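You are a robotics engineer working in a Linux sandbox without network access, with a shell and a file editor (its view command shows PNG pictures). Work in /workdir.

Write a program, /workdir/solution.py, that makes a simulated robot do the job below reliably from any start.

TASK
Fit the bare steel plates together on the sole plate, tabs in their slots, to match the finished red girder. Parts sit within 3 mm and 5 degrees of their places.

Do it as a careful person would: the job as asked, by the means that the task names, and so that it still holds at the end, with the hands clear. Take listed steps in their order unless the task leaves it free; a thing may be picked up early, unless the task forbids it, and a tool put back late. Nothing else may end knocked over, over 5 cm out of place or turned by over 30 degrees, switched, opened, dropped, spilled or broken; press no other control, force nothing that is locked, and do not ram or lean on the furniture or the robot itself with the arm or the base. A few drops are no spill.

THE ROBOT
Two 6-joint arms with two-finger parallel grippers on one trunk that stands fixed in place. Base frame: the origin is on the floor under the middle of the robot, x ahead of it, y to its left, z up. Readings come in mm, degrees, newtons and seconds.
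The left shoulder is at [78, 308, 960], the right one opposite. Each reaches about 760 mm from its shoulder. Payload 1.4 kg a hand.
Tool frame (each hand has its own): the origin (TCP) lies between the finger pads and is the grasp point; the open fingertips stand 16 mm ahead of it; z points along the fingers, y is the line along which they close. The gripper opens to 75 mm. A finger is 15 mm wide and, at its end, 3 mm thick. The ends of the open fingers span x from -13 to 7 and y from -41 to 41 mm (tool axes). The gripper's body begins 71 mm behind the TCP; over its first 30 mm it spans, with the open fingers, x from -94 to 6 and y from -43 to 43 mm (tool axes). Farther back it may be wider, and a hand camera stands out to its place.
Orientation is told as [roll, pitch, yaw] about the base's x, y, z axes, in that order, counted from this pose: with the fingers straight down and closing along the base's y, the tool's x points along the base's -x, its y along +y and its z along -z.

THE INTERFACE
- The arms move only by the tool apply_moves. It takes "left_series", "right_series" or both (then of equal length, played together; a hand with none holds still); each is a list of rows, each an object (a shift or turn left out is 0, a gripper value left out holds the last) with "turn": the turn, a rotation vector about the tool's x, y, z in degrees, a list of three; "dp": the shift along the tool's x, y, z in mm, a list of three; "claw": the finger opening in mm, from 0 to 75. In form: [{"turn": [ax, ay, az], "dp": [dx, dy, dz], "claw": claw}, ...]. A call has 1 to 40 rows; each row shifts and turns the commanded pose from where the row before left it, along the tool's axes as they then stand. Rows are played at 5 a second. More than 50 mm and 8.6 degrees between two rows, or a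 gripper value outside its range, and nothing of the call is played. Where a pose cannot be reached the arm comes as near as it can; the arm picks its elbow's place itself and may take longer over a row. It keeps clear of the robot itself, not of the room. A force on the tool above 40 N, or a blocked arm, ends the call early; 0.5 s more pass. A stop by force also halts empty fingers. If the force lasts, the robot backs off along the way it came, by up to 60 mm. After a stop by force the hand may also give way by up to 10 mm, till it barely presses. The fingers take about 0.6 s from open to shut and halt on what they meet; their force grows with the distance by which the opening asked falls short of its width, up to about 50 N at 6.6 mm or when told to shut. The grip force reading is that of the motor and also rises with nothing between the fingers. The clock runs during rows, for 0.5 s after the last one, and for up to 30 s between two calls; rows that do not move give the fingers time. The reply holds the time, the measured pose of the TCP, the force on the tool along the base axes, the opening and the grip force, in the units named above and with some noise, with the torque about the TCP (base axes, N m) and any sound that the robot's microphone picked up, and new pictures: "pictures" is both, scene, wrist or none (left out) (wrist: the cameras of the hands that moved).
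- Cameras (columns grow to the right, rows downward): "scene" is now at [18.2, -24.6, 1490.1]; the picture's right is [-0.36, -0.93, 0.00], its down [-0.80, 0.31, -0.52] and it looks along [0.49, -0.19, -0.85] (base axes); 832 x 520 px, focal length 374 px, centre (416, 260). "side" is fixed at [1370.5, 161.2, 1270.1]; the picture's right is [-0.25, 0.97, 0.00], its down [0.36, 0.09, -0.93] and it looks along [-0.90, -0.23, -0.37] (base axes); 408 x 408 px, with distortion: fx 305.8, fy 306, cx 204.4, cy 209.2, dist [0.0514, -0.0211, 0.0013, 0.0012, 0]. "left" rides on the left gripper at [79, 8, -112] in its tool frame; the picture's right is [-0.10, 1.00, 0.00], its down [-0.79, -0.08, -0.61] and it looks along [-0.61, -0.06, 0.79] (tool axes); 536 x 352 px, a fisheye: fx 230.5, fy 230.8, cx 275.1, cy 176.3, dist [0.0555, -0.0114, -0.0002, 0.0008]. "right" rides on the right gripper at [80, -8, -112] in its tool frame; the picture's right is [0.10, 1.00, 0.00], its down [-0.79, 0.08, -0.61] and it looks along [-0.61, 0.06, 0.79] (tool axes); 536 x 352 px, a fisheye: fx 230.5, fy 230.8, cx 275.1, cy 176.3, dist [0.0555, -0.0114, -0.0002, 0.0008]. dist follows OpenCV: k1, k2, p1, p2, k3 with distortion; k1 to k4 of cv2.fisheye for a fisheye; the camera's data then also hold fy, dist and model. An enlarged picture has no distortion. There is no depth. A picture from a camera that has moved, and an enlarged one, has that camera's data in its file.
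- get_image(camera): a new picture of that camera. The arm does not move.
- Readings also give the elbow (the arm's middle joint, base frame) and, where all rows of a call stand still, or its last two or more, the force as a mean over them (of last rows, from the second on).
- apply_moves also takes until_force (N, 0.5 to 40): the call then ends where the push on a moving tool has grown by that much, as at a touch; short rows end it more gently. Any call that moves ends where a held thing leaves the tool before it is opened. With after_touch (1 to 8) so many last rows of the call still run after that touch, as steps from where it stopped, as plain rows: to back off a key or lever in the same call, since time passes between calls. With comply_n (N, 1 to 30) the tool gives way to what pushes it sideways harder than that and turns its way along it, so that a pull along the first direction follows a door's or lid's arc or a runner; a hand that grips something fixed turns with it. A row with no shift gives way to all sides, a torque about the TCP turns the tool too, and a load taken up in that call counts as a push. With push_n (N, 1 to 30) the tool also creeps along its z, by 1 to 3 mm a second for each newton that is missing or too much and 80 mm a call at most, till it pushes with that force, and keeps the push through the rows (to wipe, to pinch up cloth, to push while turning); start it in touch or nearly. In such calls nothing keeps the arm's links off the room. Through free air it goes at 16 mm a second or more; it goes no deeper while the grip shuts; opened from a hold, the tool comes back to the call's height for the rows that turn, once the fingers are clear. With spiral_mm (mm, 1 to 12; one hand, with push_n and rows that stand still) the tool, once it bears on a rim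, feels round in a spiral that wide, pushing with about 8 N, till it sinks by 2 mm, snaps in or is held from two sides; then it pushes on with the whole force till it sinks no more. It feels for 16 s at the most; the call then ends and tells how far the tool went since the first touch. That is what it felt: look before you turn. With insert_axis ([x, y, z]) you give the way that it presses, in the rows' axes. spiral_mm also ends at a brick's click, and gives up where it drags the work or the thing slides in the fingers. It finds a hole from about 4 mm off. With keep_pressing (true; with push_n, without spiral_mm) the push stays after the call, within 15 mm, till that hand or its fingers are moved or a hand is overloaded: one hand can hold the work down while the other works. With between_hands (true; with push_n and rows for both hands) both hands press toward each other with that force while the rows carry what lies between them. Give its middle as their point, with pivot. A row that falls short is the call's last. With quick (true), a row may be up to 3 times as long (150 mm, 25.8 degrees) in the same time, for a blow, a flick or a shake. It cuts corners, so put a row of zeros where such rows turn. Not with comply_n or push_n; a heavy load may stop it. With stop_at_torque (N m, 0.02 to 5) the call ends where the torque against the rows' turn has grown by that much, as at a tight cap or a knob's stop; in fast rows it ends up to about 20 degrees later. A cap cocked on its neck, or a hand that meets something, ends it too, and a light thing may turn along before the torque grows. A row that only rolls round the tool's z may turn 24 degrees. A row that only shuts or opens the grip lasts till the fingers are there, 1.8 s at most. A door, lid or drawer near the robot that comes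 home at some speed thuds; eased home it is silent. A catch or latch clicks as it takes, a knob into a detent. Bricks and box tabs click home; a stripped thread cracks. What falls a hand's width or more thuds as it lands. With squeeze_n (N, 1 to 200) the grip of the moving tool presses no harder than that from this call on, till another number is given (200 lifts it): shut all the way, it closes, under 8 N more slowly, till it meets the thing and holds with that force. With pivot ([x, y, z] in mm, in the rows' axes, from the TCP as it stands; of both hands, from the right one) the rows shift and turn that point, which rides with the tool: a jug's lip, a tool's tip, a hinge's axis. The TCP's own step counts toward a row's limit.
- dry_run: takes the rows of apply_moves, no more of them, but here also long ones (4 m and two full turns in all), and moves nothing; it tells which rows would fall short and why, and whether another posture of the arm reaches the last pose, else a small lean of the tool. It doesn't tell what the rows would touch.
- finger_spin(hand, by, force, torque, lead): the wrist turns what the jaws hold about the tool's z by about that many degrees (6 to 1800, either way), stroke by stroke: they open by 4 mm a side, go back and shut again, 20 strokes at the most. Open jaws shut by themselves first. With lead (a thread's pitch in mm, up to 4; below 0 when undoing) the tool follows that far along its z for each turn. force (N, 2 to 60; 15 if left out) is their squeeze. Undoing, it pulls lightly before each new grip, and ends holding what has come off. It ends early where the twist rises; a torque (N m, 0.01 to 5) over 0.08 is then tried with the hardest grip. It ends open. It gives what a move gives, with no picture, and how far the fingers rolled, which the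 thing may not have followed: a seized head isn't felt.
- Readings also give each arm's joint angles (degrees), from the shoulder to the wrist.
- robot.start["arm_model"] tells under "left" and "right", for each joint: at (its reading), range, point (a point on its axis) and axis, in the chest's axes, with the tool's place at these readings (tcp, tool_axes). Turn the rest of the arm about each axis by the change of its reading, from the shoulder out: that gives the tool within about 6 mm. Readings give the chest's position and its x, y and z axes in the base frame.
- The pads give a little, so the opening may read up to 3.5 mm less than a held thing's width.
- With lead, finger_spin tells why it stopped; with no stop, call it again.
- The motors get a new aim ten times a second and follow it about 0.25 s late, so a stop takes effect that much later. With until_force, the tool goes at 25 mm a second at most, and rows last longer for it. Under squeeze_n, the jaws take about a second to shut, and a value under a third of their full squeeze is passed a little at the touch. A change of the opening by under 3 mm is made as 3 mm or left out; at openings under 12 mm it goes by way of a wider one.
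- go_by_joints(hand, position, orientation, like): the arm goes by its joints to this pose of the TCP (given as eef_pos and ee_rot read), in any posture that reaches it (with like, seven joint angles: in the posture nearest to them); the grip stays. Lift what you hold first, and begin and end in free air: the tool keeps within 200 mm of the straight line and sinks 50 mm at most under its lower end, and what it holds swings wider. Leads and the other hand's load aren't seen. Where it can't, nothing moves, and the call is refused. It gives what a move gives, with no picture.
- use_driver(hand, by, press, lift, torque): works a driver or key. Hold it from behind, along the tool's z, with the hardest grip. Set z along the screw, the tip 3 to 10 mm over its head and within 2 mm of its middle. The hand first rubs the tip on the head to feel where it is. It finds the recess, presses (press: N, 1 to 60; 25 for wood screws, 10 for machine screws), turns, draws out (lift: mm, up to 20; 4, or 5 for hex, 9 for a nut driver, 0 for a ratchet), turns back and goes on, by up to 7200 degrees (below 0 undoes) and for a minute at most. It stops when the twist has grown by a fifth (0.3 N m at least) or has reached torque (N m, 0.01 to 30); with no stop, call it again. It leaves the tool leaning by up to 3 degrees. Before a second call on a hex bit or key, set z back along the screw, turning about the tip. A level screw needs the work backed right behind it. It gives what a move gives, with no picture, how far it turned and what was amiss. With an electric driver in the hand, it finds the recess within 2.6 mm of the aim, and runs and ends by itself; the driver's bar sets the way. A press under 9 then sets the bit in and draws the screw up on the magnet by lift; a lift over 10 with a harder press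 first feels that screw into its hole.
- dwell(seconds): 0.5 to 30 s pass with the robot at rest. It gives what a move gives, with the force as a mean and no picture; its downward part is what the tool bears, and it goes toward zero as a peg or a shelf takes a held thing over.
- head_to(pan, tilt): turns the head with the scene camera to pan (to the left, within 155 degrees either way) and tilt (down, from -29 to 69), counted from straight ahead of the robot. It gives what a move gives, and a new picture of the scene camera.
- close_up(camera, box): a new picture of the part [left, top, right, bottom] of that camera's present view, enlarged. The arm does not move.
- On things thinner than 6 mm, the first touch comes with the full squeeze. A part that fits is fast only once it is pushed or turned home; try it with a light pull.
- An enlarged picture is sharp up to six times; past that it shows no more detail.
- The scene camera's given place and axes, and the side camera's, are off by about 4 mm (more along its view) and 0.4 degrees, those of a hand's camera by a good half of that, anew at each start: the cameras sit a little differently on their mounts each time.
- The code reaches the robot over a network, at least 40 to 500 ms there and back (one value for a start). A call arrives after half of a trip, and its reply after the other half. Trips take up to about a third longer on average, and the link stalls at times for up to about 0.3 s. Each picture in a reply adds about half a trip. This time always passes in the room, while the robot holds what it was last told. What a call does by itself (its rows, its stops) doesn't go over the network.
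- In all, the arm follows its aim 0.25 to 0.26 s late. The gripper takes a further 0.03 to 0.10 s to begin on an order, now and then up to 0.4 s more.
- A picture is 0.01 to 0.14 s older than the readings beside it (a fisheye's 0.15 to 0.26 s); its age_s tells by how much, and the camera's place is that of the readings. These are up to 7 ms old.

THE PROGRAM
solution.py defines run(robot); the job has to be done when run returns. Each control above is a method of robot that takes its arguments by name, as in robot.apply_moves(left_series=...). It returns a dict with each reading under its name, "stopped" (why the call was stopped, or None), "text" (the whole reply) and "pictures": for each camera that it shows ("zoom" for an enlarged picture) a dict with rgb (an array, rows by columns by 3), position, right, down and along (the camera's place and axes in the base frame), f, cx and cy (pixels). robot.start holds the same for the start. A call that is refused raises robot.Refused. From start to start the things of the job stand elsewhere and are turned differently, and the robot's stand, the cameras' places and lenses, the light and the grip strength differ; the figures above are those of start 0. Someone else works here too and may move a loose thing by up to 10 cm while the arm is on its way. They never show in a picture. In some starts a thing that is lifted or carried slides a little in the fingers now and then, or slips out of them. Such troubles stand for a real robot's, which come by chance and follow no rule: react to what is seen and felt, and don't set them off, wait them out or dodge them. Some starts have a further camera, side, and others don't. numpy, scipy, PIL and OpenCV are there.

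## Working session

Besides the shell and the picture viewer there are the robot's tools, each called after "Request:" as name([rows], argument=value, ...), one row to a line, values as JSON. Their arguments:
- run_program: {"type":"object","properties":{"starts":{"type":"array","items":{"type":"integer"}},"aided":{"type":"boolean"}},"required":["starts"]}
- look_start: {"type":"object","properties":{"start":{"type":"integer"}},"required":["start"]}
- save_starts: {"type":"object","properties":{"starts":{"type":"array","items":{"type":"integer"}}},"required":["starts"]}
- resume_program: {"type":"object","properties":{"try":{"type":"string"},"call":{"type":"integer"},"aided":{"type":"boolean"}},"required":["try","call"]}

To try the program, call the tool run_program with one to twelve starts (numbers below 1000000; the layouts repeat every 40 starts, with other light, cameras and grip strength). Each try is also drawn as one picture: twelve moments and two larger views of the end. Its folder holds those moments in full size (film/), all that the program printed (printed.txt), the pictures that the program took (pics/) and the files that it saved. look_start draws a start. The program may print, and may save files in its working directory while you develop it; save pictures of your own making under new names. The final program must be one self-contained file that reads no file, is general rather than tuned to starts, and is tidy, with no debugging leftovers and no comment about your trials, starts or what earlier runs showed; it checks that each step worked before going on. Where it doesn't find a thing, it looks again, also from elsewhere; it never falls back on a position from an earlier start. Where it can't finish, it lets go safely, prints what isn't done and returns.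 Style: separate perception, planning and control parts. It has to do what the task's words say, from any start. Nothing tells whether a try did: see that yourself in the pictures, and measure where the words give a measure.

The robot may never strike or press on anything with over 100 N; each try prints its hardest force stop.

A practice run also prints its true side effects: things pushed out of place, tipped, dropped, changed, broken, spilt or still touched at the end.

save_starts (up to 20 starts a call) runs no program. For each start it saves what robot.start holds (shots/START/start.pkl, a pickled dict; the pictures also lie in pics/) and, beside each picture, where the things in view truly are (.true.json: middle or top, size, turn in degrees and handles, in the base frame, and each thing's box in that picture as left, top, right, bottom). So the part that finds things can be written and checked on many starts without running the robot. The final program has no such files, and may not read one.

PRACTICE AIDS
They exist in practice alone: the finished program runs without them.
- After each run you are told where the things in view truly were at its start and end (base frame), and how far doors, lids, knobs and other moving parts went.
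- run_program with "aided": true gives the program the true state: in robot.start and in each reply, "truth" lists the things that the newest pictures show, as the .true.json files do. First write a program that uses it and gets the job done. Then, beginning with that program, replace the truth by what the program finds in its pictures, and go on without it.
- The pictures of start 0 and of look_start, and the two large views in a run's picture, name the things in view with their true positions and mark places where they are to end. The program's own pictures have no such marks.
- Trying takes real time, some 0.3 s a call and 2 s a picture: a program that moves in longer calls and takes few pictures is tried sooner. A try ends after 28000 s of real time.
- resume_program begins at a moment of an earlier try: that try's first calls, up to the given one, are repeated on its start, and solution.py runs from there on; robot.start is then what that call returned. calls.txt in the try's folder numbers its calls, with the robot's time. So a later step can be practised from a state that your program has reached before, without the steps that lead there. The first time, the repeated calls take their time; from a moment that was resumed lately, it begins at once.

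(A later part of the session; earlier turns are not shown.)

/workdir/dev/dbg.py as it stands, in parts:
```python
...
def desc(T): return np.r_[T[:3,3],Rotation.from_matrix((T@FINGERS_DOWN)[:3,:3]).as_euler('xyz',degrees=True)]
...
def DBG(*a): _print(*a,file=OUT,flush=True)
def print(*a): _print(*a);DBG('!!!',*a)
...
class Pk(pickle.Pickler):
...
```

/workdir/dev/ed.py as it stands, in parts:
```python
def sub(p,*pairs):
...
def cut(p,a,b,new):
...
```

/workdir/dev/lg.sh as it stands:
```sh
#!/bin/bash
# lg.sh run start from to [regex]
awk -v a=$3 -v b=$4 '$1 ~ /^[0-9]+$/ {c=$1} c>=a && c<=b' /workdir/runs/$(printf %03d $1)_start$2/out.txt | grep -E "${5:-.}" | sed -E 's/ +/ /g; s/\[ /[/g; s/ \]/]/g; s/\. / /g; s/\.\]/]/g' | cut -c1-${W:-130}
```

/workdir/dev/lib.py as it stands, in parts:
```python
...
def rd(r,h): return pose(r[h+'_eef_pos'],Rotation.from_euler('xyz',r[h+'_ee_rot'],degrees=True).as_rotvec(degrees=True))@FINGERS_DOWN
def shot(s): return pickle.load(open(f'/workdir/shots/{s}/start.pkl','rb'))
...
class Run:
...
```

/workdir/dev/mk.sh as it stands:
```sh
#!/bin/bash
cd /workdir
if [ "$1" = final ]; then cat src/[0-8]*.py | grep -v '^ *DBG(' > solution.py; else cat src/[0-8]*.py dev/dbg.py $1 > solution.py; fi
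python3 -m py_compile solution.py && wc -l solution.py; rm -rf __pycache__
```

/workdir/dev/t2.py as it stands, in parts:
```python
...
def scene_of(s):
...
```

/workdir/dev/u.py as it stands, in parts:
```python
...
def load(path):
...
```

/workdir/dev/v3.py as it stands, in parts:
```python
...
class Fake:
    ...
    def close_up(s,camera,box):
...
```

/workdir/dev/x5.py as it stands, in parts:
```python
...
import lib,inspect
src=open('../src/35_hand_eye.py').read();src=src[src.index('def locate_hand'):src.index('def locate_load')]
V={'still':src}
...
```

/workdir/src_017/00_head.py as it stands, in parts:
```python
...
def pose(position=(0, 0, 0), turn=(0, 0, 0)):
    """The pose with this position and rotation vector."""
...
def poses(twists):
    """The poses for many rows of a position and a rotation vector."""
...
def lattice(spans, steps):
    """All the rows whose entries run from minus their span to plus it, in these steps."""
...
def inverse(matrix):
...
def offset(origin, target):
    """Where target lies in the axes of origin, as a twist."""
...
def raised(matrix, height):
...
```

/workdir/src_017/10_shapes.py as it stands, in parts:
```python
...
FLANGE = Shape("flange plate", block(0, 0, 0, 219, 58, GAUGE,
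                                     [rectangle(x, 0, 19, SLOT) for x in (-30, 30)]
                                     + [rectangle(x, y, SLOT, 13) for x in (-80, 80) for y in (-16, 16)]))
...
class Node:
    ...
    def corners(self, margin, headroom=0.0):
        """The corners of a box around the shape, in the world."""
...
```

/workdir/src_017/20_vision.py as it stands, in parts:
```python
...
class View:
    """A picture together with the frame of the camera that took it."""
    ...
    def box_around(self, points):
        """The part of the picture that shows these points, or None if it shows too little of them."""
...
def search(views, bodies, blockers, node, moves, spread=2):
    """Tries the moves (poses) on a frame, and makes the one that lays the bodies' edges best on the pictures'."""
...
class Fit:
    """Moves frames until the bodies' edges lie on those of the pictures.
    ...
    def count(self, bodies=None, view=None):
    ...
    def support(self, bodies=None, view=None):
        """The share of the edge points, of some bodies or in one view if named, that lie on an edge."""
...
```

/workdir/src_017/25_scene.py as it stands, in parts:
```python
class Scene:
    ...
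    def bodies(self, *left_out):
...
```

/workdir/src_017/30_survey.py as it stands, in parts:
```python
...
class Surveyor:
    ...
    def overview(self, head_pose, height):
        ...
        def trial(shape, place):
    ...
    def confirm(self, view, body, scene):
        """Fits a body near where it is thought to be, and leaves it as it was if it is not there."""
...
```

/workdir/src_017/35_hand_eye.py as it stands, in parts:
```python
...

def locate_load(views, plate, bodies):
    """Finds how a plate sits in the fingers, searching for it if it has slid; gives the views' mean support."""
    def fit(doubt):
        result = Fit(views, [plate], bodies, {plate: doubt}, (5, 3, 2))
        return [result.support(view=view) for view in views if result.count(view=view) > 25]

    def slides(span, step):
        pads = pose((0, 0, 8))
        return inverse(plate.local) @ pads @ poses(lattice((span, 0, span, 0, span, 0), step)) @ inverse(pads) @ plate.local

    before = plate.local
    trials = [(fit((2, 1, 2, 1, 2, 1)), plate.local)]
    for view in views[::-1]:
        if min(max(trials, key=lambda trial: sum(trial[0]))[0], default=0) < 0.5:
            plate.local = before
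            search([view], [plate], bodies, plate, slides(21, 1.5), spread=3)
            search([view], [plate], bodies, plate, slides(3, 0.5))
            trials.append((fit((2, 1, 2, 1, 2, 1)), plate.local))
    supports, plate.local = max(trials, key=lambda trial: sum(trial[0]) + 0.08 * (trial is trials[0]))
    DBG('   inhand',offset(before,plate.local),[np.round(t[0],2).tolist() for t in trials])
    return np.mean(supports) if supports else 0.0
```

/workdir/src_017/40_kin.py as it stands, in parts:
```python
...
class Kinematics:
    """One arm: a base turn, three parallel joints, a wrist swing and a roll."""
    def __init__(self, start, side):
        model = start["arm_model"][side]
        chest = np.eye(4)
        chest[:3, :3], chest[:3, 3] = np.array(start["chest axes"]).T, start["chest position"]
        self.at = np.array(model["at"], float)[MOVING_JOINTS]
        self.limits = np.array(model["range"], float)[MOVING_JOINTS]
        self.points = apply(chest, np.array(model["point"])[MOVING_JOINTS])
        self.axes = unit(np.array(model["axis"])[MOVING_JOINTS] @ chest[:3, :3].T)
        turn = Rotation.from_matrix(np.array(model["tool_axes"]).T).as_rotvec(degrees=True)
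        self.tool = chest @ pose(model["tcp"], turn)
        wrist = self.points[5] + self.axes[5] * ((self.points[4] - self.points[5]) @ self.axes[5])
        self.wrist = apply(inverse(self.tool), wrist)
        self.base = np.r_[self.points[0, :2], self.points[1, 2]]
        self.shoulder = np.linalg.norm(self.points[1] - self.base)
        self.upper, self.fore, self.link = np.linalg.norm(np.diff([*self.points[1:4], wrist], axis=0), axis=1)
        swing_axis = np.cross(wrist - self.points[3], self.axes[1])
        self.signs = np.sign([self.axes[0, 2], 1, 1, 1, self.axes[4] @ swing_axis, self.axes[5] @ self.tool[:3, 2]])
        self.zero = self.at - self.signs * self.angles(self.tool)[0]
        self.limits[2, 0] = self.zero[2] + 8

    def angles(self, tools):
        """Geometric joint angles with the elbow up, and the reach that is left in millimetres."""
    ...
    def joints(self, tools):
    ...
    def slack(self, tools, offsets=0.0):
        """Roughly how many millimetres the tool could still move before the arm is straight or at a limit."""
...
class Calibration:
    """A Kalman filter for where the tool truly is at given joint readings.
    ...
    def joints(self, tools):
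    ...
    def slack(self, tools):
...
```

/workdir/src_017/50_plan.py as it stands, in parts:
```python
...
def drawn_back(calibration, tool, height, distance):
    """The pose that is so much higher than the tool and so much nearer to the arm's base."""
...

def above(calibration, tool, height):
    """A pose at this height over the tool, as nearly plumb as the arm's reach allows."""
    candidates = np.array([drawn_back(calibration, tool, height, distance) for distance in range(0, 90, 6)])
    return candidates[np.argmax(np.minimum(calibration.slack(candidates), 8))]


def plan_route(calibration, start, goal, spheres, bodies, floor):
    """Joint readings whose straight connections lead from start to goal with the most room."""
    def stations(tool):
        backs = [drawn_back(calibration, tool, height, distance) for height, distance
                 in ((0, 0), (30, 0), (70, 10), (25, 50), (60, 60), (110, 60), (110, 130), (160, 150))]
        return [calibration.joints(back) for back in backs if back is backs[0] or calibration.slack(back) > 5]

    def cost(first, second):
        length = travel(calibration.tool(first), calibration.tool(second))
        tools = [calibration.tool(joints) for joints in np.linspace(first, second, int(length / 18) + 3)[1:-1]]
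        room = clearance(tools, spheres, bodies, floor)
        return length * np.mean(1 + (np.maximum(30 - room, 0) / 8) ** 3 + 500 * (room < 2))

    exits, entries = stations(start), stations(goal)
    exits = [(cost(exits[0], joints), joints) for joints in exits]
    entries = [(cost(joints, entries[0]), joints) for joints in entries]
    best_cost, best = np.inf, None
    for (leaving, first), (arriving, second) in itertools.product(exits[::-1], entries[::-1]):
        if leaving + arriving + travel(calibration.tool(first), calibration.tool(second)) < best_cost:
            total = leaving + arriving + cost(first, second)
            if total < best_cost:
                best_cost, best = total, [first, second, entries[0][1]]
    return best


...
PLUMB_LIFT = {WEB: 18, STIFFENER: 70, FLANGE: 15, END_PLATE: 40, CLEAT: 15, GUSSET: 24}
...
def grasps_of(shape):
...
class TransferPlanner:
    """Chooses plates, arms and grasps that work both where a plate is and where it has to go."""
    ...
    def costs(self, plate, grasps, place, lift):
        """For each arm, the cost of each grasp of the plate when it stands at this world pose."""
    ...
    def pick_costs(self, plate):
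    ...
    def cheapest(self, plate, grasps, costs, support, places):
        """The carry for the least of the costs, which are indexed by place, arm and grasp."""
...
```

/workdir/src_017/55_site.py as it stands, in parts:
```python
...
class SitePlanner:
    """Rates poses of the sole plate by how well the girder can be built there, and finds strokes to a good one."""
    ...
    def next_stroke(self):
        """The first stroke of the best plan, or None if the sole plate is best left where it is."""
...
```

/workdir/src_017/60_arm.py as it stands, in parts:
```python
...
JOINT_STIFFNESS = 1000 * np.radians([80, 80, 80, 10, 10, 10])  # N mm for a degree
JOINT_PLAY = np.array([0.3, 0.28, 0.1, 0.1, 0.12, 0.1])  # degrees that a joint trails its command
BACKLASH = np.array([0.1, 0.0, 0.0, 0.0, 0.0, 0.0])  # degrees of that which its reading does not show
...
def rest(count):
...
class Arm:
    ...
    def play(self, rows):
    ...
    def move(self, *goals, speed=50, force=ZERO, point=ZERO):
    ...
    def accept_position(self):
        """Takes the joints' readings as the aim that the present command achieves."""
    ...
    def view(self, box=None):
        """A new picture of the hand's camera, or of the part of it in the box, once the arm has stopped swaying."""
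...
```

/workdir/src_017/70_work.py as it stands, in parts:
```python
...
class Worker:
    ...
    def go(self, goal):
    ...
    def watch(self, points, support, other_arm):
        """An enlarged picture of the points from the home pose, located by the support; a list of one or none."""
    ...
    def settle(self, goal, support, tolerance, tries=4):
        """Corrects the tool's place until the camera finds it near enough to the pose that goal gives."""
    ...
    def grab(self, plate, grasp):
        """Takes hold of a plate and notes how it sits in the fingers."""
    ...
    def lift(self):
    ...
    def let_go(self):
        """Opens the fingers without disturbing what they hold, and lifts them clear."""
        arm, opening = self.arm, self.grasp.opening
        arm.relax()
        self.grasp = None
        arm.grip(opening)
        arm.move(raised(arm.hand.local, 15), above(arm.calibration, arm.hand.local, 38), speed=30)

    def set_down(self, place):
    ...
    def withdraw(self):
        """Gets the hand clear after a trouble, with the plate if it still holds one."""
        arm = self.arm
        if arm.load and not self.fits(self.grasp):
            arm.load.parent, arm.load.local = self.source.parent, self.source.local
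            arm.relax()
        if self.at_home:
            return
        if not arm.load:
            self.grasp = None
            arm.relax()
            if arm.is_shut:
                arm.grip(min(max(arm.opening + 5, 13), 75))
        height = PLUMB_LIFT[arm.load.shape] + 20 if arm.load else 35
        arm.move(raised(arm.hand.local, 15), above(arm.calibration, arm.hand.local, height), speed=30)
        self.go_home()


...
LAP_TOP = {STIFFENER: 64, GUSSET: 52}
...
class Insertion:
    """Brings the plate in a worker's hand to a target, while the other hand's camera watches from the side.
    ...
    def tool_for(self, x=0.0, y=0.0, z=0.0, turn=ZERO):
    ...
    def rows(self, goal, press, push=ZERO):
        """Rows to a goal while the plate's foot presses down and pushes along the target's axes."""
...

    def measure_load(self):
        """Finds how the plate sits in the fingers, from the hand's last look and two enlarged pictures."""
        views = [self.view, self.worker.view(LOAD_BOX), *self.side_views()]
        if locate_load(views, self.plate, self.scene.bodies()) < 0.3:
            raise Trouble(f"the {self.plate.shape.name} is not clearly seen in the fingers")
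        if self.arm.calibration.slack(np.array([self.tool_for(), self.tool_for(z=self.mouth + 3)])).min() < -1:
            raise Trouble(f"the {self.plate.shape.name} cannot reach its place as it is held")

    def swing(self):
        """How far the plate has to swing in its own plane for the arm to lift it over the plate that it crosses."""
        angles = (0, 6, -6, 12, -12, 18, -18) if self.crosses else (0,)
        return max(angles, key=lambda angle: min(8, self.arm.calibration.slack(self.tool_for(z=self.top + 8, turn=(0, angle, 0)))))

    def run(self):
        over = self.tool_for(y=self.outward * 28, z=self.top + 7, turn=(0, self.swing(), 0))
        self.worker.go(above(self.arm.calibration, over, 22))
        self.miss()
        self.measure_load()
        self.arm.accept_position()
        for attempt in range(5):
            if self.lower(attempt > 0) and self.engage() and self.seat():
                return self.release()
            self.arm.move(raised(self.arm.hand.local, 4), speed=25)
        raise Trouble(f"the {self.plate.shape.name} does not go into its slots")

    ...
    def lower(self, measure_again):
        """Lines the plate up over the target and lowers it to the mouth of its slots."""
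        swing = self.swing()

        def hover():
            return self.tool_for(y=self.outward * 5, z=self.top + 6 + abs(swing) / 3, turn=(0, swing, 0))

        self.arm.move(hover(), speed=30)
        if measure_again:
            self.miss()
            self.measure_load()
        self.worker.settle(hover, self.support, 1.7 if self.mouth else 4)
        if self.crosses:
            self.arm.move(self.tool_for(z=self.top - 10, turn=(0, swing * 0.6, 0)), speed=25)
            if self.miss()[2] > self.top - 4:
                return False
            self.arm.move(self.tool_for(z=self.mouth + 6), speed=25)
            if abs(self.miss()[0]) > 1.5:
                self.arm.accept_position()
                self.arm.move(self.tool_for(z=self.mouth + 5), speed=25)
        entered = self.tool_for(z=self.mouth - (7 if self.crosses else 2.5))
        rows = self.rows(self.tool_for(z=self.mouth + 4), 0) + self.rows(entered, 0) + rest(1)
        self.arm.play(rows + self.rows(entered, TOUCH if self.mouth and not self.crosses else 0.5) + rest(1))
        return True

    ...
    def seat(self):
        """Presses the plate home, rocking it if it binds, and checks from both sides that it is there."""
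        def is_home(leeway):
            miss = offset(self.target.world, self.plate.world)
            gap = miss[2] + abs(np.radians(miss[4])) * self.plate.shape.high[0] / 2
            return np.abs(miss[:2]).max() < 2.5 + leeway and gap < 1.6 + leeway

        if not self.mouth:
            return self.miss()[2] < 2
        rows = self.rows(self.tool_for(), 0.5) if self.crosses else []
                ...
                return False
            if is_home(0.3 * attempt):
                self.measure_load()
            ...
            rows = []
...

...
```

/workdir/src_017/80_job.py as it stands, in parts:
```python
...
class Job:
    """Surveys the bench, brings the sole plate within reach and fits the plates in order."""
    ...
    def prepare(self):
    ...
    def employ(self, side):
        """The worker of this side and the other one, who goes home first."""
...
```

View /workdir/v/a.png

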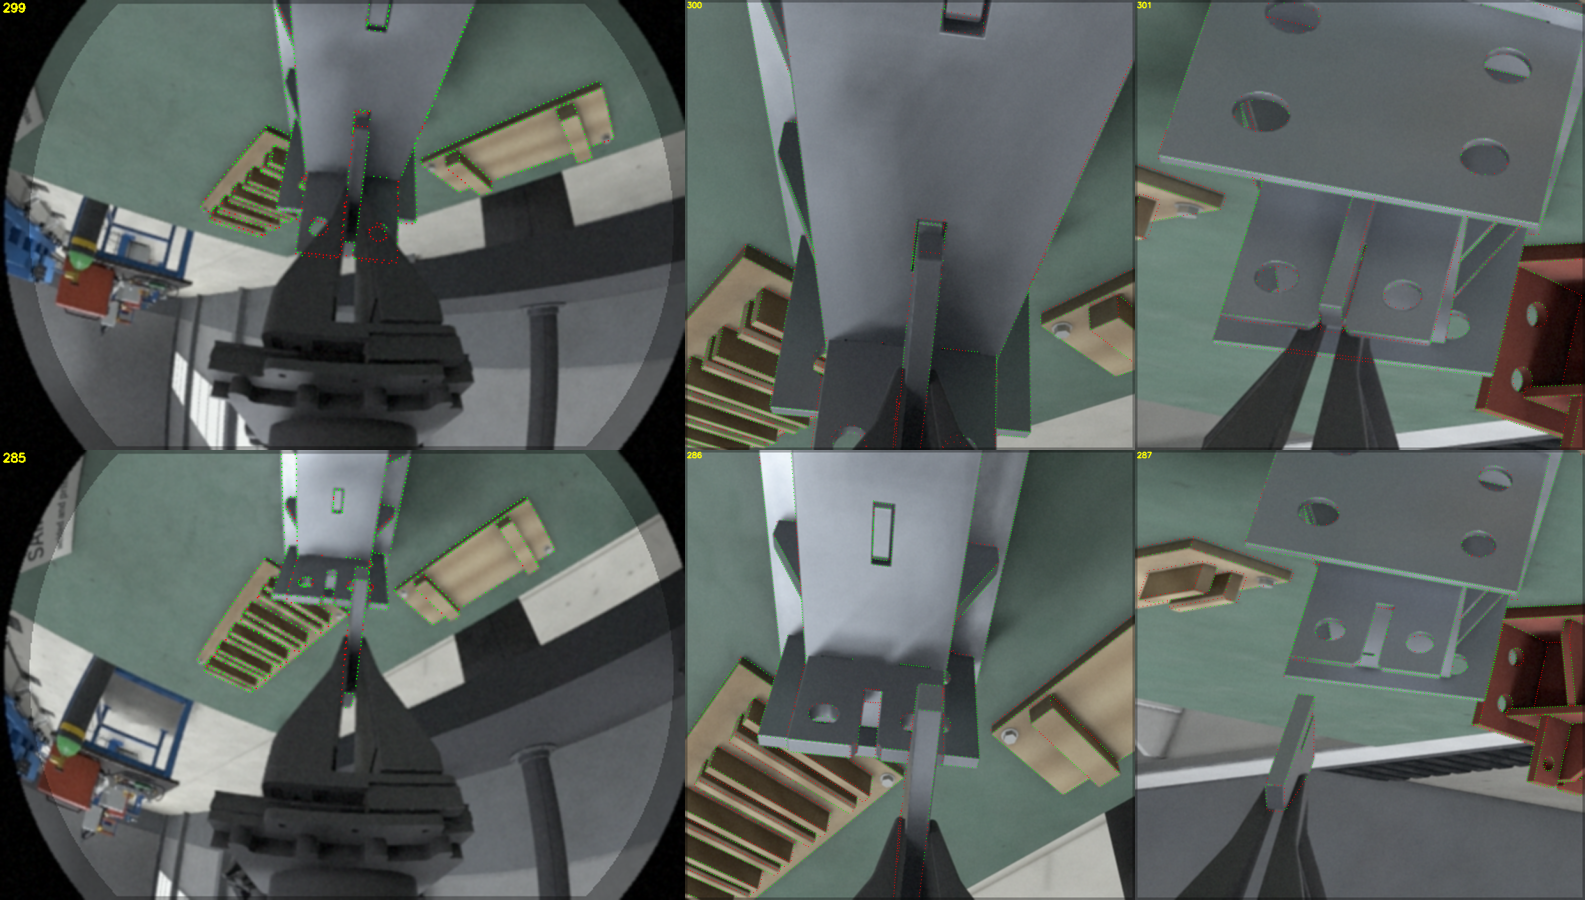

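```bash
cd /workdir/dev; cat > x4.py <<'E'
from lib import *
A=[]
for n in (16,17):
  for d in glob.glob(f'/workdir/runs/{n:03d}_*'):
    st=int(d.split('start')[1]);L=pickle.load(open(d+'/log.pkl','rb'));K={h:Kinematics(shot(st%40),h) for h in('left','right')}
    for c,e in L.items():
        if e['tag']=='move':
            k=K[e['hand']];A.append(np.r_[st,c,k.joints(e['cmd']),k.joints(rd(e['reply'],e['hand']))])
A=np.array(A);lim=k.limits
for j in range(6):
    print(j,lim[j],'cmd',A[:,2+j].min().round(1),A[:,2+j].max().round(1),'real',A[:,8+j].min().round(1),A[:,8+j].max().round(1))
f=A[A[:,5]>80]
for st in np.unique(f[:,0]):
    g=f[f[:,0]==st];g=g[np.argsort(g[:,5])]
    print(st,[(round(r[5],1).item(),round(r[11],1).item(),int(r[6]),int(r[7])) for r in g[::len(g)//6+1]])
E
python3 x4.py
```

```text
0 [-148.  173.] cmd -55.4 68.6 real -57.3 68.3
1 [-88. 118.] cmd -21.9 75.2 real -21.7 75.1
2 [ 21.77 175.  ] cmd 22.5 160.1 real 25.2 159.4
3 [-88.  88.] cmd -55.8 87.7 real -55.1 84.9
4 [  2. 178.] cmd 41.6 145.6 real 42.6 143.0
5 [-118.  118.] cmd -104.0 114.6 real -103.7 114.6
14.0 [(81.6, 82.0, 87, 99)]
15.0 [(83.9, 83.7, 86, 107)]
16.0 [(80.8, 81.1, 72, -50)]
17.0 [(80.8, 81.9, 119, 78), (82.4, 83.0, 67, -94), (82.9, 83.3, 68, -95), (83.8, 83.6, 56, -102), (84.9, 84.2, 61, -98)]
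18.0 [(81.8, 81.5, 72, -65), (82.4, 82.3, 72, -65), (83.7, 83.7, 72, -66), (83.7, 83.6, 72, -66)]
20.0 [(80.2, 82.0, 87, 111), (83.1, 83.7, 83, 109)]
21.0 [(80.4, 81.0, 88, 113), (81.5, 81.8, 91, 114), (81.9, 82.2, 86, 112), (83.4, 83.5, 83, 111)]
22.0 [(81.9, 82.7, 90, 103), (83.3, 83.2, 90, 102)]
42.0 [(80.8, 80.2, 91, 112), (81.4, 80.8, 91, 112), (83.0, 83.3, 81, 108), (83.5, 83.6, 91, 111), (85.7, 83.8, 91, -2)]
43.0 [(81.7, 81.6, 90, 111), (83.0, 82.9, 89, 111), (84.2, 83.1, 90, 112)]
44.0 [(83.5, 84.3, 91, 105), (83.6, 83.7, 89, 104)]
46.0 [(80.0, 80.2, 121, 99), (82.5, 82.9, 120, 99), (84.6, 82.8, 119, 98), (86.1, 83.0, 119, 98), (86.7, 82.8, 119, 98)]
47.0 [(82.7, 82.5, 88, 103), (82.7, 82.7, 70, -97)]
49.0 [(80.2, 80.1, 80, 106), (82.5, 82.1, 87, 108), (83.4, 82.9, 91, 110), (84.6, 82.8, 85, 107), (85.6, 83.1, 85, 107)]
52.0 [(80.0, 80.7, 116, 99), (81.4, 81.7, 109, 94), (84.0, 83.2, 116, 98), (85.6, 82.2, 104, 92), (85.9, 82.5, 104, 92), (86.8, 82.2, 100, 90)]
76.0 [(80.1, 79.6, 70, -102), (80.6, 80.7, 113, 102), (81.2, 81.2, 119, 106), (83.5, 83.7, 108, 99), (84.7, 84.2, 113, 102)]
```

```bash
cd /workdir/dev; W=125 bash lg.sh 17 21 404 452 'miss|inhand|RES|gusset|grasp dev|^[0-9]+ [lr] ' | sed 's/ F \[.*\] w/ w/'; cat t2.py
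```

```text
 miss [0.1 0.1 8.9 0.2 -0.1 -0.1]
405 r [559.8 -223.1 857.3 -0.5 -2 -107.8] err [-0 -0.5 -0.1 -0.1 -0.4 -0.1] w 5.1 
 miss [0.9 0.2 0.3 -0 -0.3 -0.2]
 inhand [-0.1 -0.5 0 -0.8 0.1 -0.5] [[0.63, 0.61, 0.69]]
409 r [560.2 -222.4 858.7 -0.5 -2 -107.8] err [0.2 0.3 0.8 0 -0.1 0.1] w 5.1 
410 r [560.2 -222.2 858.5 -0.6 -2 -107.8] err [0.2 0.5 0.6 -0.1 -0.1 0.1] w 18.2 
411 r [484.5 -234.9 896.1 -0.7 -2.1 -107.8] err [1.5 -1.5 -0.4 -0.1 -0.1 -0.1] w 18.2 
 refit gusset [0 0 0 0 0 0] 0.77 0.77 0.77
RESULT gusset [0.6 2.5 -0 0.5 1.3 -4.8]
414 r [228.3 -468.3 985.9 -0.6 -31.1 13.9] err [-0.1 -0.4 0.9 -0.2 -0 -0.2] w 18.2 
 refit gusset [0 0 0 0 0 0] 0.77 0.77 0.77
 sits gusset [59 0.7 80.2] 0.8 -2.8
 refit gusset [0 0 0 0 0 0] 0.77 0.77 0.77
 sits gusset [-60.7 -1.9 80.1] 0.9 174.1
===== straighten gusset right [-3.5 -0 38 0 -20 180] sole
420 r [228.1 -468.2 985.8 -0.6 -31.1 13.9] err [-0.3 -0.3 0.8 -0.2 -0 -0.2] w 18.2 
421 r [558.3 -191.1 915.2 -0.8 -20.1 67.1] err [-1.7 1.7 1.7 0 0.3 0.1] w 18.2 
423 r [574 -191.4 883.4 -0.9 -20.4 67] err [1.7 -3.4 -4.3 -0.1 -0.1 -0.1] w 18.2 
425 r [571.6 -186.5 891.8 -0.6 -20.4 67.1] err [-1.1 3.4 4.1 0.2 -0.1 0.2] w 18.2 
427 r [572.3 -189.6 884.1 -0.7 -20.1 66.9] err [-0 -1 -3.6 0.1 0.2 -0.2] w 18.2 
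429 r [573.4 -190.4 891.3 -0.9 -20.6 67] err [1.1 -2.3 3.6 -0.2 -0.3 -0.1] w 18.2 
431 r [571.9 -187.5 858.3 -0.8 -20.2 67.4] err [-0.8 2.4 -0.3 -0.1 0.1 0.4] w 18.2 
433 r [571.6 -187.7 857.5 -0.9 -20.2 67.3] err [-0.9 2.7 -1 -0.2 0 0.4] w 5.1 
 grasp dev [1.1 0.5 1 0.1 0 -0.4]
 miss [0.2 2 0.1 1 0.3 -5.9]
 inhand [0.3 -0.4 0 0 -0.7 0.4] [[0.62, 0.7, 0.55]]
438 r [570.3 -188.4 857.2 0.4 -20.5 72.3] err [-0.2 -2 -0.3 0.3 0.1 -0.3] w 5.1 
 miss [0.6 -0.5 0.1 -0.2 -0.1 -0.2]
 inhand [0.1 0.1 -0.2 0.1 -0.2 -0.3] [[0.64, 0.72, 0.52]]
442 r [570.4 -187.3 858.1 0.7 -20.5 72.1] err [-0 0.5 0.5 0.3 0.1 -0.1] w 5.1 
443 r [571 -187.7 858.9 0.5 -20.6 72.2] err [0.7 0.1 1.3 0.1 -0 -0] w 18.2 
444 r [558.9 -189.5 894.4 0.9 -20.4 72.2] err [-0.3 0.3 -2.6 0.4 0.2 -0.1] w 18.2 
 refit gusset [0 0 0 0 0 0] 0.68 0.69 0.69
RESULT gusset [1.4 -0.3 -0 0.3 0.6 0]
447 r [227.7 -469.9 984.6 -1 -30.4 14.1] err [0.1 0.2 0.6 -0.2 -0 -0.1] w 18.2 
 refit gusset [0 0 0 0 0 0] 0.76 0.76 0.76
 sits gusset [59 0.7 80.1] 0.9 -2.8
 refit gusset [0 0 0 0 0 0] 0.78 0.78 0.78
 sits gusset [-61.1 0.9 80.2] 0.7 -179.8
import lib
from lib import *
from tab import truth
D=[];lib.DBG=lambda *a:D.append(' '.join(str(np.round(x,0)) if not isinstance(x,str) else x for x in a))
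def scene_of(s):
    N=truth_nodes(truth(s));by=lambda s:[n for n in N if n.shape is s][0];w=by(WEB).local[:2,3]
    fx=[by(s) for s in (WEB_RACK,CLEAT_RACK,PLATE_RACK,BEARER)]+[Node(SAMPLE,level_pose(w[0]+200,w[1]+290,740,-102))]
    pl=[n for n in N if n not in fx and n.shape is not SOLE]
    for n in pl: n.hang_on(by({WEB:WEB_RACK,FLANGE:BEARER,CLEAT:CLEAT_RACK,GUSSET:CLEAT_RACK}.get(n.shape,PLATE_RACK)))
    return Scene(np.c_[rectangle(w[0]+50,w[1]+240,640,1100),[740]*4],by(SOLE),fx,pl)
if __name__=='__main__':
  for s in map(int,sys.argv[1:]):
    sc=scene_of(s);st=shot(s);pl=TransferPlanner(sc,{h:Calibration(Kinematics(st,h)) for h in ('left','right')})
    t=time.time();sp=SitePlanner(pl);print(s,'init %.1fs'%(time.time()-t),twist(sc.sole.local)[[0,1,5]],[sum(len(o[1]) for o in O) for O in sp.options])
    for k in range(7):
        t=time.time();D.clear();S=sp.next_stroke();print('   %.1fs'%(time.time()-t),' | '.join(D))
        if S is None: break
        sc.sole.local=S.path[-1];print('      ->',S.side,S.point,S.relief,'tilt %.0f'%(180-tilt_of(S.grasp.tool)),'len %.0f'%STROKE_LENGTHS[len(S.path)-1],twist(sc.sole.local)[[0,1,5]].round())
import resource;print("MB",resource.getrusage(0).ru_maxrss//1024)
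```

```bash
cd /workdir/dev; cat > x4.py <<'E'
from lib import *
for d in sorted(glob.glob(f'/workdir/runs/017_*')):
    st=int(d.split('start')[1]);L=pickle.load(open(d+'/log.pkl','rb'));h='right';k=Kinematics(shot(st%40),h)
    A=np.array([(k.joints(e['cmd'])-e['give']-k.joints(rd(e['reply'],h)),e['heading']) for c,e in L.items() if e['tag']=='move' and e['hand']==h and c+1 in L and L[c+1]['tag']=='pic' and not e['give'].any()])
    o=[];r=[]
    for j in range(6):
        X=np.c_[A[:,1,j],np.ones(len(A))];p=np.linalg.lstsq(X,A[:,0,j],rcond=None)[0];o.append(p[0]);r.append(np.std(A[:,0,j]-X@p))
    print(st,len(A),np.array(o),np.array(r))
L=Run(17,21).L;k=Kinematics(shot(21),h)
for c in (421,423,425,427,429): e=L[c];print(c,e['aim'].round(1),k.joints(e['cmd'])-L[423]['aim'],k.joints(rd(e['reply'],h))-L[423]['aim'])
E
python3 x4.py
```

```text
14 34 [0.2  0.27 0.06 0.05 0.07 0.11] [0.19 0.24 0.42 0.3  0.16 0.22]
15 47 [0.12 0.36 0.05 0.18 0.09 0.13] [0.12 0.36 0.62 0.44 0.17 0.13]
16 48 [0.13 0.35 0.1  0.19 0.22 0.13] [0.11 0.2  0.39 0.37 0.13 0.16]
17 49 [0.19 0.26 0.08 0.14 0.14 0.2 ] [0.15 0.25 0.44 0.34 0.18 0.21]
18 64 [0.11 0.35 0.18 0.18 0.13 0.12] [0.09 0.2  0.39 0.34 0.16 0.16]
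19 47 [0.19 0.26 0.16 0.18 0.2  0.15] [0.18 0.21 0.39 0.33 0.16 0.24]
20 50 [0.13 0.3  0.04 0.01 0.14 0.14] [0.15 0.38 0.63 0.56 0.25 0.21]
21 62 [0.13 0.37 0.16 0.13 0.16 0.1 ] [0.08 0.23 0.39 0.35 0.19 0.14]
22 41 [0.18 0.35 0.05 0.09 0.2  0.17] [0.12 0.21 0.36 0.33 0.16 0.16]
23 30 [0.15 0.29 0.05 0.17 0.22 0.19] [0.14 0.26 0.41 0.27 0.15 0.21]
52 60 [0.12 0.34 0.17 0.27 0.13 0.12] [0.14 0.24 0.34 0.38 0.21 0.18]
76 45 [0.07 0.35 0.19 0.18 0.13 0.07] [0.17 0.24 0.3  0.3  0.18 0.21]
421 [ 11.2  56.   37.   74.6  75.  -52.3] [ 0.46 -4.75  3.76  1.06  0.98  0.1 ] [ 0.45 -5.23  3.81  1.32  1.1   0.18]
423 [ 11.1  61.   33.1  73.6  74.2 -52.3] [-0.49  0.47 -0.05 -0.46 -0.36 -0.26] [-0.41 -0.06  1.1  -1.09 -0.08 -0.26]
425 [ 11.   61.   33.1  73.7  74.1 -52.3] [ 0.39  0.51 -1.2   0.87 -0.29  0.16] [ 0.28  0.48 -1.94  1.49 -0.26  0.09]
427 [ 11.1  61.1  33.   73.8  74.2 -52.3] [-0.22 -0.49  0.8  -0.7   0.16  0.08] [-0.04 -0.02  0.77 -0.56  0.13  0.12]
429 [ 11.   61.   33.   73.7  74.2 -52.3] [-0.45 -0.5  -0.29  0.17 -0.19 -0.11] [-0.41 -0.07 -0.84  0.57 -0.24 -0.07]
```

```bash
cd /workdir/dev; cat > x2.py <<'E'
from ed import *
sub('60_arm.py','[0.3, 0.28, 0.1, 0.1, 0.12, 0.1]','[0.23, 0.3, 0.1, 0.12, 0.13, 0.11]')
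sub('40_kin.py','''        self.limits[2, 0] = self.zero[2] + 8
''','''        self.limits[2, 0] = self.zero[2] + 8
        self.limits[3] += (5, -5)
''')
cut('50_plan.py','def above(','def plan_route','''def above(calibration, tool, height, slack=8):
    """A pose at this height over the tool, as nearly plumb as the arm's reach allows with so much slack."""
    distances = np.arange(0, 90, 3)
    slacks = calibration.slack(np.array([drawn_back(calibration, tool, height, distance) for distance in distances]))
    merits = np.minimum(slacks, slack) + 5 * np.minimum(slacks, 0) - 0.15 * distances
    return drawn_back(calibration, tool, height, distances[merits.argmax()])


''')
sub('70_work.py','''        arm.move(raised(arm.hand.local, 15), above(arm.calibration, arm.hand.local, 38), speed=30)
''','''        self.rise(38)

    def rise(self, height):
        arm, tool = self.arm, self.arm.hand.local
        arm.move(raised(tool, 15), above(arm.calibration, tool, height - 10, slack=2),
                 above(arm.calibration, tool, height), speed=30)
''','''        height = PLUMB_LIFT[arm.load.shape] + 20 if arm.load else 35
        arm.move(raised(arm.hand.local, 15), above(arm.calibration, arm.hand.local, height), speed=30)
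''','''        self.rise(LAP_TOP.get(arm.load.shape, 25) + 20 if arm.load else 35)
''','''        over = self.tool_for(y=self.outward * 28, z=self.top + 7, turn=(0, self.swing(), 0))
        self.worker.go(above(self.arm.calibration, over, 22))
''','''        self.worker.go(above(self.arm.calibration, self.waypoint(self.top + 6, self.outward * 28), 22))
''','is_home(0.3 * attempt)','is_home(attempt)','''        def is_home(leeway):
            miss = offset(self.target.world, self.plate.world)
''','''        def is_home(presses):
            miss, leeway = offset(self.target.world, self.plate.world), presses * (0.6 if self.crosses else 0.3)
''','''                self.measure_load()
                if is_home''','''                self.measure_load(margin=0.12)
                if is_home''','def measure_load(self):','def measure_load(self, margin=0.03):','locate_load(views, self.plate, self.scene.bodies())','locate_load(views, self.plate, self.scene.bodies(), margin)')
cut('70_work.py','    def swing(self):','    def run(self):','''    def waypoint(self, height, aside=0.0):
        """The tool's pose for a height; a plate that crosses another is turned as far as the arm needs and may."""
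        freedom = np.clip((height - self.mouth - 6) / (self.top - self.mouth), 0, 1) if self.crosses else 0
        turns = freedom * lattice((8, 18, 0), (2, 3, 1))
        tools = np.array([self.tool_for(y=aside, z=height + abs(turn[1]) / 3, turn=turn) for turn in turns])
        return tools[np.argmax(np.minimum(self.arm.calibration.slack(tools), 8) - np.abs(turns) @ (0.3, 0.1, 0))]

''')
cut('70_work.py','        swing = self.swing()\n','        entered =','''        def hover():
            return self.waypoint(self.top + 6, self.outward * 5)

        self.arm.move(hover(), speed=30)
        if measure_again:
            self.miss()
            self.measure_load()
        self.worker.settle(hover, self.support, 1.7 if self.mouth else 4)
        for height in (self.top - 10, self.mouth + 6) if self.crosses else ():
            self.arm.move(self.waypoint(height), speed=25)
            miss = self.miss()
            if (self.arm.hand.local - self.waypoint(height))[2, 3] > 6:
                return False
            if np.abs(miss[:2]).max() > 1.5:
                self.arm.accept_position()
                self.arm.move(self.waypoint(height), speed=25)
''')
cut('35_hand_eye.py','def locate_load(',None,'''def locate_load(views, plate, bodies, margin):
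    """Finds how a plate sits in the fingers, and gives the views' mean support.

    That it has slid far is believed only if it raises that support by the margin.
    """
    def fitted():
        fit = Fit(views, [plate], bodies, {plate: (2, 1, 2, 1, 2, 1)}, (5, 3, 2))
        return [fit.support(view=view) for view in views], plate.local

    def slides(span, step):
        pads = inverse(plate.local) @ pose((0, 0, 8))
        return pads @ poses(lattice((span, 0, span, 0, span, 0), step)) @ inverse(pads)

    views = [view for view in views if Fit([view], [plate], bodies, {}, (2,)).count() > 25]
    if not views:
        return 0.0
    before = plate.local
    trials = [fitted()]
    for guides in [views] + [[view] for view in views[::-1]]:
        if min(max(trials, key=lambda trial: np.mean(trial[0]))[0]) < 0.5:
            plate.local = before
            search(guides, [plate], bodies, plate, slides(21, 1.5), spread=3)
            search(guides, [plate], bodies, plate, slides(3, 0.5))
            trials.append(fitted())
    supports, plate.local = max(trials, key=lambda trial: np.mean(trial[0]) + margin * (trial is trials[0]))
    DBG('   inhand',offset(before,plate.local),[np.round(t[0],2).tolist() for t in trials])
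    return np.mean(supports)


''')
E
python3 x2.py; cat > t3.py <<'E'
from t2 import *
for s in map(int,sys.argv[1:]):
    sc=scene_of(s);st=shot(s);pl=TransferPlanner(sc,{h:Calibration(Kinematics(st,h)) for h in ('left','right')})
    sp=SitePlanner(pl)
    for k in range(7):
        S=sp.next_stroke()
        if S is None: break
        sc.sole.local=S.path[-1]
    print('%d:%d/%.0f/%.0f'%(s,k,sp.costs(sc.sole.local[None])[0],max(pl.pick_costs(p).min() for p in sc.plates)),end=' ',flush=True)
E
(python3 t3.py $(seq 0 19) > /tmp/a.txt & python3 t3.py $(seq 20 39) > /tmp/b.txt; wait); cat /tmp/a.txt /tmp/b.txt
```

```text
Still running in the background as job /tmp/bash_jobs.1000/5c92da5501fb (pid 5775).
```

```bash
cat /tmp/bash_jobs.1000/5c92da5501fb/std{out,err}; cd /workdir/dev; cat > h1.py <<'E'
def _run(robot):
    job=Job(robot);job.prepare();sc=job.scene
    plates=[p for p in sc.plates]
    for rnd in range(2):
        for plate in list(plates):
            if CALL[0]>800: break
            G=grasps_of(plate.shape);c=job.planner.pick_costs(plate)
            if c.min()>500: plates.remove(plate);continue
            t=job.planner.cheapest(plate,G,c[None],plate.parent,[plate.local])
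            DBG('=====',plate.shape.name,t.side,desc(t.grasp.tool),'sole')
            try:
                w,o=job.employ(t.side);w.grab(plate,t.grasp);w.lift()
                I=Insertion(w,o,t.target)
                if rnd: I.miss();I.measure_load()
                a=w.arm;w.go(above(a.calibration,drawn_back(a.calibration,a.hand.local,0,60),90))
                if plate.shape is FLANGE: I.run();continue
                w.go(above(a.calibration,I.waypoint(26),5));I.miss();I.measure_load();a.accept_position();I.lower(False)
                a.play(I.rows(I.tool_for(),1)+rest(1));I.miss()
                plate.parent,plate.local=t.target.parent,t.target.local;w.let_go()
            except Trouble as e:
                print('T',plate.shape.name,str(e)[-70:-45])
                try:
                    for k in job.workers.values(): k.withdraw()
                    if w.arm.load: Insertion(w,o,t.target).run();continue
                    Pk(open('ck_%d.pkl'%CALL[0],'wb')).dump(job);DBG('DROP',CALL[0],plate.shape.name)
                    ov=job.surveyor.overview((0,56),sc.bench_height)
                    v=View(robot.close_up(camera='scene',box=ov.view.box_around(plate.corners(110)))['pictures']['zoom'],job.surveyor.camera)
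                    if not job.surveyor.confirm(v,plate,sc) or Fit([v],[plate],sc.bodies(),{},(2,)).support()<.66:
                        plates.remove(plate);DBG('LOST')
                        for k,k2 in itertools.permutations(job.workers.values()): k.watch(plate.corners(110),None,k2.arm)
                except Trouble as e: print('TT',e);return
E
bash mk.sh dev/h1.py
```

```text
MB 125
0:2/28/3 1:0/12/1 2:2/27/3 3:2/27/3 4:1/21/3 5:2/32/3 6:0/35/1 7:0/16/1 8:1/22/1 9:1/31/3 10:1/20/3 11:0/23/1 12:1/18/3 13:1/28/3 14:1/21/1 15:1/32/3 16:1/30/3 17:0/15/1 18:1/26/3 19:1/29/3 MB 125
20:1/30/3 21:1/31/3 22:1/16/1 23:2/22/3 24:0/14/1 25:2/24/1 26:0/16/3 27:2/24/3 28:1/20/3 29:1/17/1 30:1/30/3 31:1/16/1 32:1/27/3 33:1/20/3 34:1/18/3 35:0/15/1 36:0/12/1 37:2/34/3 38:1/25/3 39:0/14/1 2290 solution.py
```

Request:
run_program(starts=[20,22,23,52,76,41])

```text
start 20: the program ran to its end; ended at 890 s after 594 calls; force stops 0; side effects: none; picture: runs/018_start20/film.png
truly, at the start (base frame, mm): sole plate middle [596.0, -11.0, 745.0], turned 114.0 degrees; slotted web middle [650.0, -290.0, 787.0], turned -90.0 degrees; stiffener middle [550.0, 350.0, 780.0], turned 0.0 degrees; stiffener middle [550.0, 300.0, 780.0], turned 0.0 degrees; stiffener middle [550.0, 200.0, 780.0], turned 0.0 degrees; girder end plate middle [550.0, 400.0, 793.0], turned 0.0 degrees; girder end plate middle [550.0, 250.0, 793.0], turned 0.0 degrees; flange plate middle [435.0, 20.0, 765.0], turned -90.0 degrees; purlin cleat middle [500.0, -265.0, 777.0], turned 0.0 degrees; purlin cleat middle [500.0, -315.0, 777.0], turned 0.0 degrees; slotted gusset middle [500.0, -215.0, 771.0], turned 0.0 degrees; slotted gusset middle [500.0, -365.0, 771.0], turned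 0.0 degrees
truly, at the end (base frame, mm): sole plate middle [596.0, -11.0, 745.0], turned 114.0 degrees; slotted web middle [650.0, -290.0, 787.0], turned -90.0 degrees; stiffener middle [550.0, 349.0, 780.0], turned 0.0 degrees; stiffener middle [543.0, 300.0, 780.0], turned 0.0 degrees; stiffener middle [548.0, 200.0, 780.0], turned 1.0 degrees; girder end plate middle [545.0, 401.0, 793.0], turned 0.0 degrees; girder end plate middle [547.0, 250.0, 793.0], turned 0.0 degrees; flange plate middle [435.0, 19.0, 765.0], turned -90.0 degrees; purlin cleat middle [496.0, -265.0, 777.0], turned 0.0 degrees; purlin cleat middle [498.0, -315.0, 777.0], turned -1.0 degrees; slotted gusset middle [502.0, -215.0, 771.0], turned 0.0 degrees; slotted gusset middle [496.0, -365.0, 771.0], turned -1.0 degrees; finished girder middle [850.0, 0.0, 806.0], turned -102.0 degrees
T stiffener e held thing left the too

start 22: the program ran to its end; ended at 1037 s after 565 calls; force stops 0; side effects: gd end1 on the floor; picture: runs/018_start22/film.png
truly, at the start (base frame, mm): sole plate middle [498.0, 3.0, 745.0], turned -65.0 degrees; slotted web middle [550.0, -290.0, 787.0], turned -90.0 degrees; stiffener middle [450.0, 350.0, 780.0], turned 0.0 degrees; stiffener middle [450.0, 300.0, 780.0], turned 0.0 degrees; stiffener middle [450.0, 200.0, 780.0], turned 0.0 degrees; girder end plate middle [450.0, 400.0, 793.0], turned 0.0 degrees; girder end plate middle [450.0, 250.0, 793.0], turned 0.0 degrees; flange plate middle [345.0, 23.0, 765.0], turned -90.0 degrees; purlin cleat middle [400.0, -265.0, 777.0], turned 0.0 degrees; purlin cleat middle [400.0, -315.0, 777.0], turned 0.0 degrees; slotted gusset middle [400.0, -215.0, 771.0], turned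 0.0 degrees; slotted gusset middle [400.0, -365.0, 771.0], turned 0.0 degrees
truly, at the end (base frame, mm): sole plate middle [498.0, 3.0, 745.0], turned -65.0 degrees; slotted web middle [550.0, -291.0, 787.0], turned -90.0 degrees; stiffener middle [448.0, 350.0, 780.0], turned 0.0 degrees; stiffener middle [449.0, 301.0, 780.0], turned 0.0 degrees; stiffener middle [387.0, 160.0, 751.0], turned -18.0 degrees; girder end plate middle [446.0, 399.0, 793.0], turned 0.0 degrees; girder end plate middle [-385.0, 608.0, 3.0], turned 21.0 degrees; flange plate middle [345.0, 24.0, 765.0], turned -90.0 degrees; purlin cleat middle [400.0, -265.0, 777.0], turned 0.0 degrees; purlin cleat middle [397.0, -315.0, 777.0], turned -1.0 degrees; slotted gusset middle [400.0, -215.0, 771.0], turned 0.0 degrees; slotted gusset middle [395.0, -365.0, 771.0], turned 0.0 degrees; finished girder middle [750.0, 0.0, 806.0], turned -102.0 degrees
T end plate e held thing left the too
T stiffener e held thing left the too

start 23: the program ran to its end; ended at 896 s after 603 calls; force stops 0; side effects: none; picture: runs/018_start23/film.png
truly, at the start (base frame, mm): sole plate middle [568.0, -207.0, 745.0], turned 173.0 degrees; slotted web middle [600.0, -440.0, 787.0], turned -90.0 degrees; stiffener middle [500.0, 200.0, 780.0], turned 0.0 degrees; stiffener middle [500.0, 150.0, 780.0], turned 0.0 degrees; stiffener middle [500.0, 50.0, 780.0], turned 0.0 degrees; girder end plate middle [500.0, 250.0, 793.0], turned 0.0 degrees; girder end plate middle [500.0, 100.0, 793.0], turned 0.0 degrees; flange plate middle [385.0, -130.0, 765.0], turned -90.0 degrees; purlin cleat middle [450.0, -415.0, 777.0], turned 0.0 degrees; purlin cleat middle [450.0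, -465.0, 777.0], turned 0.0 degrees; slotted gusset middle [450.0, -365.0, 771.0], turned 0.0 degrees; slotted gusset middle [450.0, -515.0, 771.0], turned 0.0 degrees
truly, at the end (base frame, mm): sole plate middle [568.0, -207.0, 745.0], turned 173.0 degrees; slotted web middle [599.0, -443.0, 787.0], turned -90.0 degrees; stiffener middle [497.0, 200.0, 780.0], turned 0.0 degrees; stiffener middle [496.0, 150.0, 780.0], turned 0.0 degrees; stiffener middle [500.0, 50.0, 780.0], turned 0.0 degrees; girder end plate middle [497.0, 249.0, 793.0], turned 0.0 degrees; girder end plate middle [496.0, 100.0, 793.0], turned 0.0 degrees; flange plate middle [386.0, -133.0, 765.0], turned -91.0 degrees; purlin cleat middle [447.0, -416.0, 777.0], turned -1.0 degrees; purlin cleat middle [445.0, -465.0, 777.0], turned 0.0 degrees; slotted gusset middle [450.0, -366.0, 771.0], turned 0.0 degrees; slotted gusset middle [447.0, -515.0, 771.0], turned 0.0 degrees; finished girder middle [800.0, -150.0, 806.0], turned -102.0 degrees

start 52: the program ran to its end; ended at 1088 s after 616 calls; force stops 0; side effects: none; picture: runs/018_start52/film.png
truly, at the start (base frame, mm): sole plate middle [564.0, -148.0, 745.0], turned -52.0 degrees; slotted web middle [600.0, -440.0, 787.0], turned -90.0 degrees; stiffener middle [500.0, 200.0, 780.0], turned 0.0 degrees; stiffener middle [500.0, 150.0, 780.0], turned 0.0 degrees; stiffener middle [500.0, 50.0, 780.0], turned 0.0 degrees; girder end plate middle [500.0, 250.0, 793.0], turned 0.0 degrees; girder end plate middle [500.0, 100.0, 793.0], turned 0.0 degrees; flange plate middle [384.0, -136.0, 765.0], turned -94.0 degrees; purlin cleat middle [450.0, -415.0, 777.0], turned 0.0 degrees; purlin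 cleat middle [450.0, -465.0, 777.0], turned 0.0 degrees; slotted gusset middle [450.0, -365.0, 771.0], turned 0.0 degrees; slotted gusset middle [450.0, -515.0, 771.0], turned 0.0 degrees
truly, at the end (base frame, mm): sole plate middle [564.0, -148.0, 745.0], turned -52.0 degrees; slotted web middle [599.0, -440.0, 787.0], turned -90.0 degrees; stiffener middle [494.0, 200.0, 780.0], turned 0.0 degrees; stiffener middle [496.0, 150.0, 780.0], turned 0.0 degrees; stiffener middle [496.0, 50.0, 780.0], turned -1.0 degrees; girder end plate middle [496.0, 249.0, 793.0], turned 0.0 degrees; girder end plate middle [496.0, 100.0, 793.0], turned 0.0 degrees; flange plate middle [382.0, -136.0, 765.0], turned -94.0 degrees; purlin cleat middle [446.0, -416.0, 777.0], turned 0.0 degrees; purlin cleat middle [445.0, -465.0, 777.0], turned -1.0 degrees; slotted gusset middle [449.0, -365.0, 771.0], turned 0.0 degrees; slotted gusset middle [445.0, -515.0, 771.0], turned -1.0 degrees; finished girder middle [800.0, -150.0, 806.0], turned -102.0 degrees

start 76: the program ran to its end; ended at 949 s after 611 calls; force stops 0; side effects: none; picture: runs/018_start76/film.png
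truly, at the start (base frame, mm): sole plate middle [434.0, -100.0, 745.0], turned -77.0 degrees; slotted web middle [500.0, -390.0, 787.0], turned -90.0 degrees; stiffener middle [400.0, 250.0, 780.0], turned 0.0 degrees; stiffener middle [400.0, 200.0, 780.0], turned 0.0 degrees; stiffener middle [400.0, 100.0, 780.0], turned 0.0 degrees; girder end plate middle [400.0, 300.0, 793.0], turned 0.0 degrees; girder end plate middle [400.0, 150.0, 793.0], turned 0.0 degrees; flange plate middle [285.0, -80.0, 765.0], turned -90.0 degrees; purlin cleat middle [350.0, -365.0, 777.0], turned 0.0 degrees; purlin cleat middle [350.0, -415.0, 777.0], turned 0.0 degrees; slotted gusset middle [350.0, -315.0, 771.0], turned 0.0 degrees; slotted gusset middle [350.0, -465.0, 771.0], turned 0.0 degrees
truly, at the end (base frame, mm): sole plate middle [434.0, -100.0, 745.0], turned -77.0 degrees; slotted web middle [499.0, -390.0, 787.0], turned -90.0 degrees; stiffener middle [393.0, 250.0, 780.0], turned 0.0 degrees; stiffener middle [392.0, 200.0, 780.0], turned -1.0 degrees; stiffener middle [394.0, 100.0, 780.0], turned -1.0 degrees; girder end plate middle [398.0, 300.0, 793.0], turned 0.0 degrees; girder end plate middle [396.0, 149.0, 793.0], turned 0.0 degrees; flange plate middle [286.0, -81.0, 765.0], turned -90.0 degrees; purlin cleat middle [345.0, -365.0, 777.0], turned 0.0 degrees; purlin cleat middle [345.0, -416.0, 777.0], turned 0.0 degrees; slotted gusset middle [347.0, -314.0, 771.0], turned 0.0 degrees; slotted gusset middle [347.0, -466.0, 771.0], turned 0.0 degrees; finished girder middle [700.0, -100.0, 806.0], turned -102.0 degrees

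start 41: the program ran to its end; ended at 957 s after 555 calls; force stops 0; side effects: none; picture: runs/018_start41/film.png
truly, at the start (base frame, mm): sole plate middle [406.0, 31.0, 745.0], turned 90.0 degrees; slotted web middle [500.0, -240.0, 787.0], turned -90.0 degrees; stiffener middle [400.0, 400.0, 780.0], turned 0.0 degrees; stiffener middle [400.0, 350.0, 780.0], turned 0.0 degrees; stiffener middle [400.0, 250.0, 780.0], turned 0.0 degrees; girder end plate middle [400.0, 450.0, 793.0], turned 0.0 degrees; girder end plate middle [400.0, 300.0, 793.0], turned 0.0 degrees; flange plate middle [285.0, 70.0, 765.0], turned -90.0 degrees; purlin cleat middle [350.0, -215.0, 777.0], turned 0.0 degrees; purlin cleat middle [350.0, -265.0, 777.0], turned 0.0 degrees; slotted gusset middle [350.0, -165.0, 771.0], turned 0.0 degrees; slotted gusset middle [350.0, -315.0, 771.0], turned 0.0 degrees
truly, at the end (base frame, mm): sole plate middle [406.0, 31.0, 745.0], turned 90.0 degrees; slotted web middle [457.0, -247.0, 779.0], turned -90.0 degrees; stiffener middle [395.0, 400.0, 780.0], turned 0.0 degrees; stiffener middle [397.0, 350.0, 780.0], turned 0.0 degrees; stiffener middle [398.0, 251.0, 780.0], turned 0.0 degrees; girder end plate middle [395.0, 450.0, 793.0], turned 0.0 degrees; girder end plate middle [399.0, 300.0, 793.0], turned 0.0 degrees; flange plate middle [284.0, 71.0, 765.0], turned -90.0 degrees; purlin cleat middle [347.0, -215.0, 777.0], turned 0.0 degrees; purlin cleat middle [348.0, -265.0, 777.0], turned 0.0 degrees; slotted gusset middle [349.0, -164.0, 771.0], turned 0.0 degrees; slotted gusset middle [349.0, -315.0, 771.0], turned 0.0 degrees; finished girder middle [700.0, 50.0, 806.0], turned -102.0 degrees
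T gusset e held thing left the too
T web e held thing left the too
```

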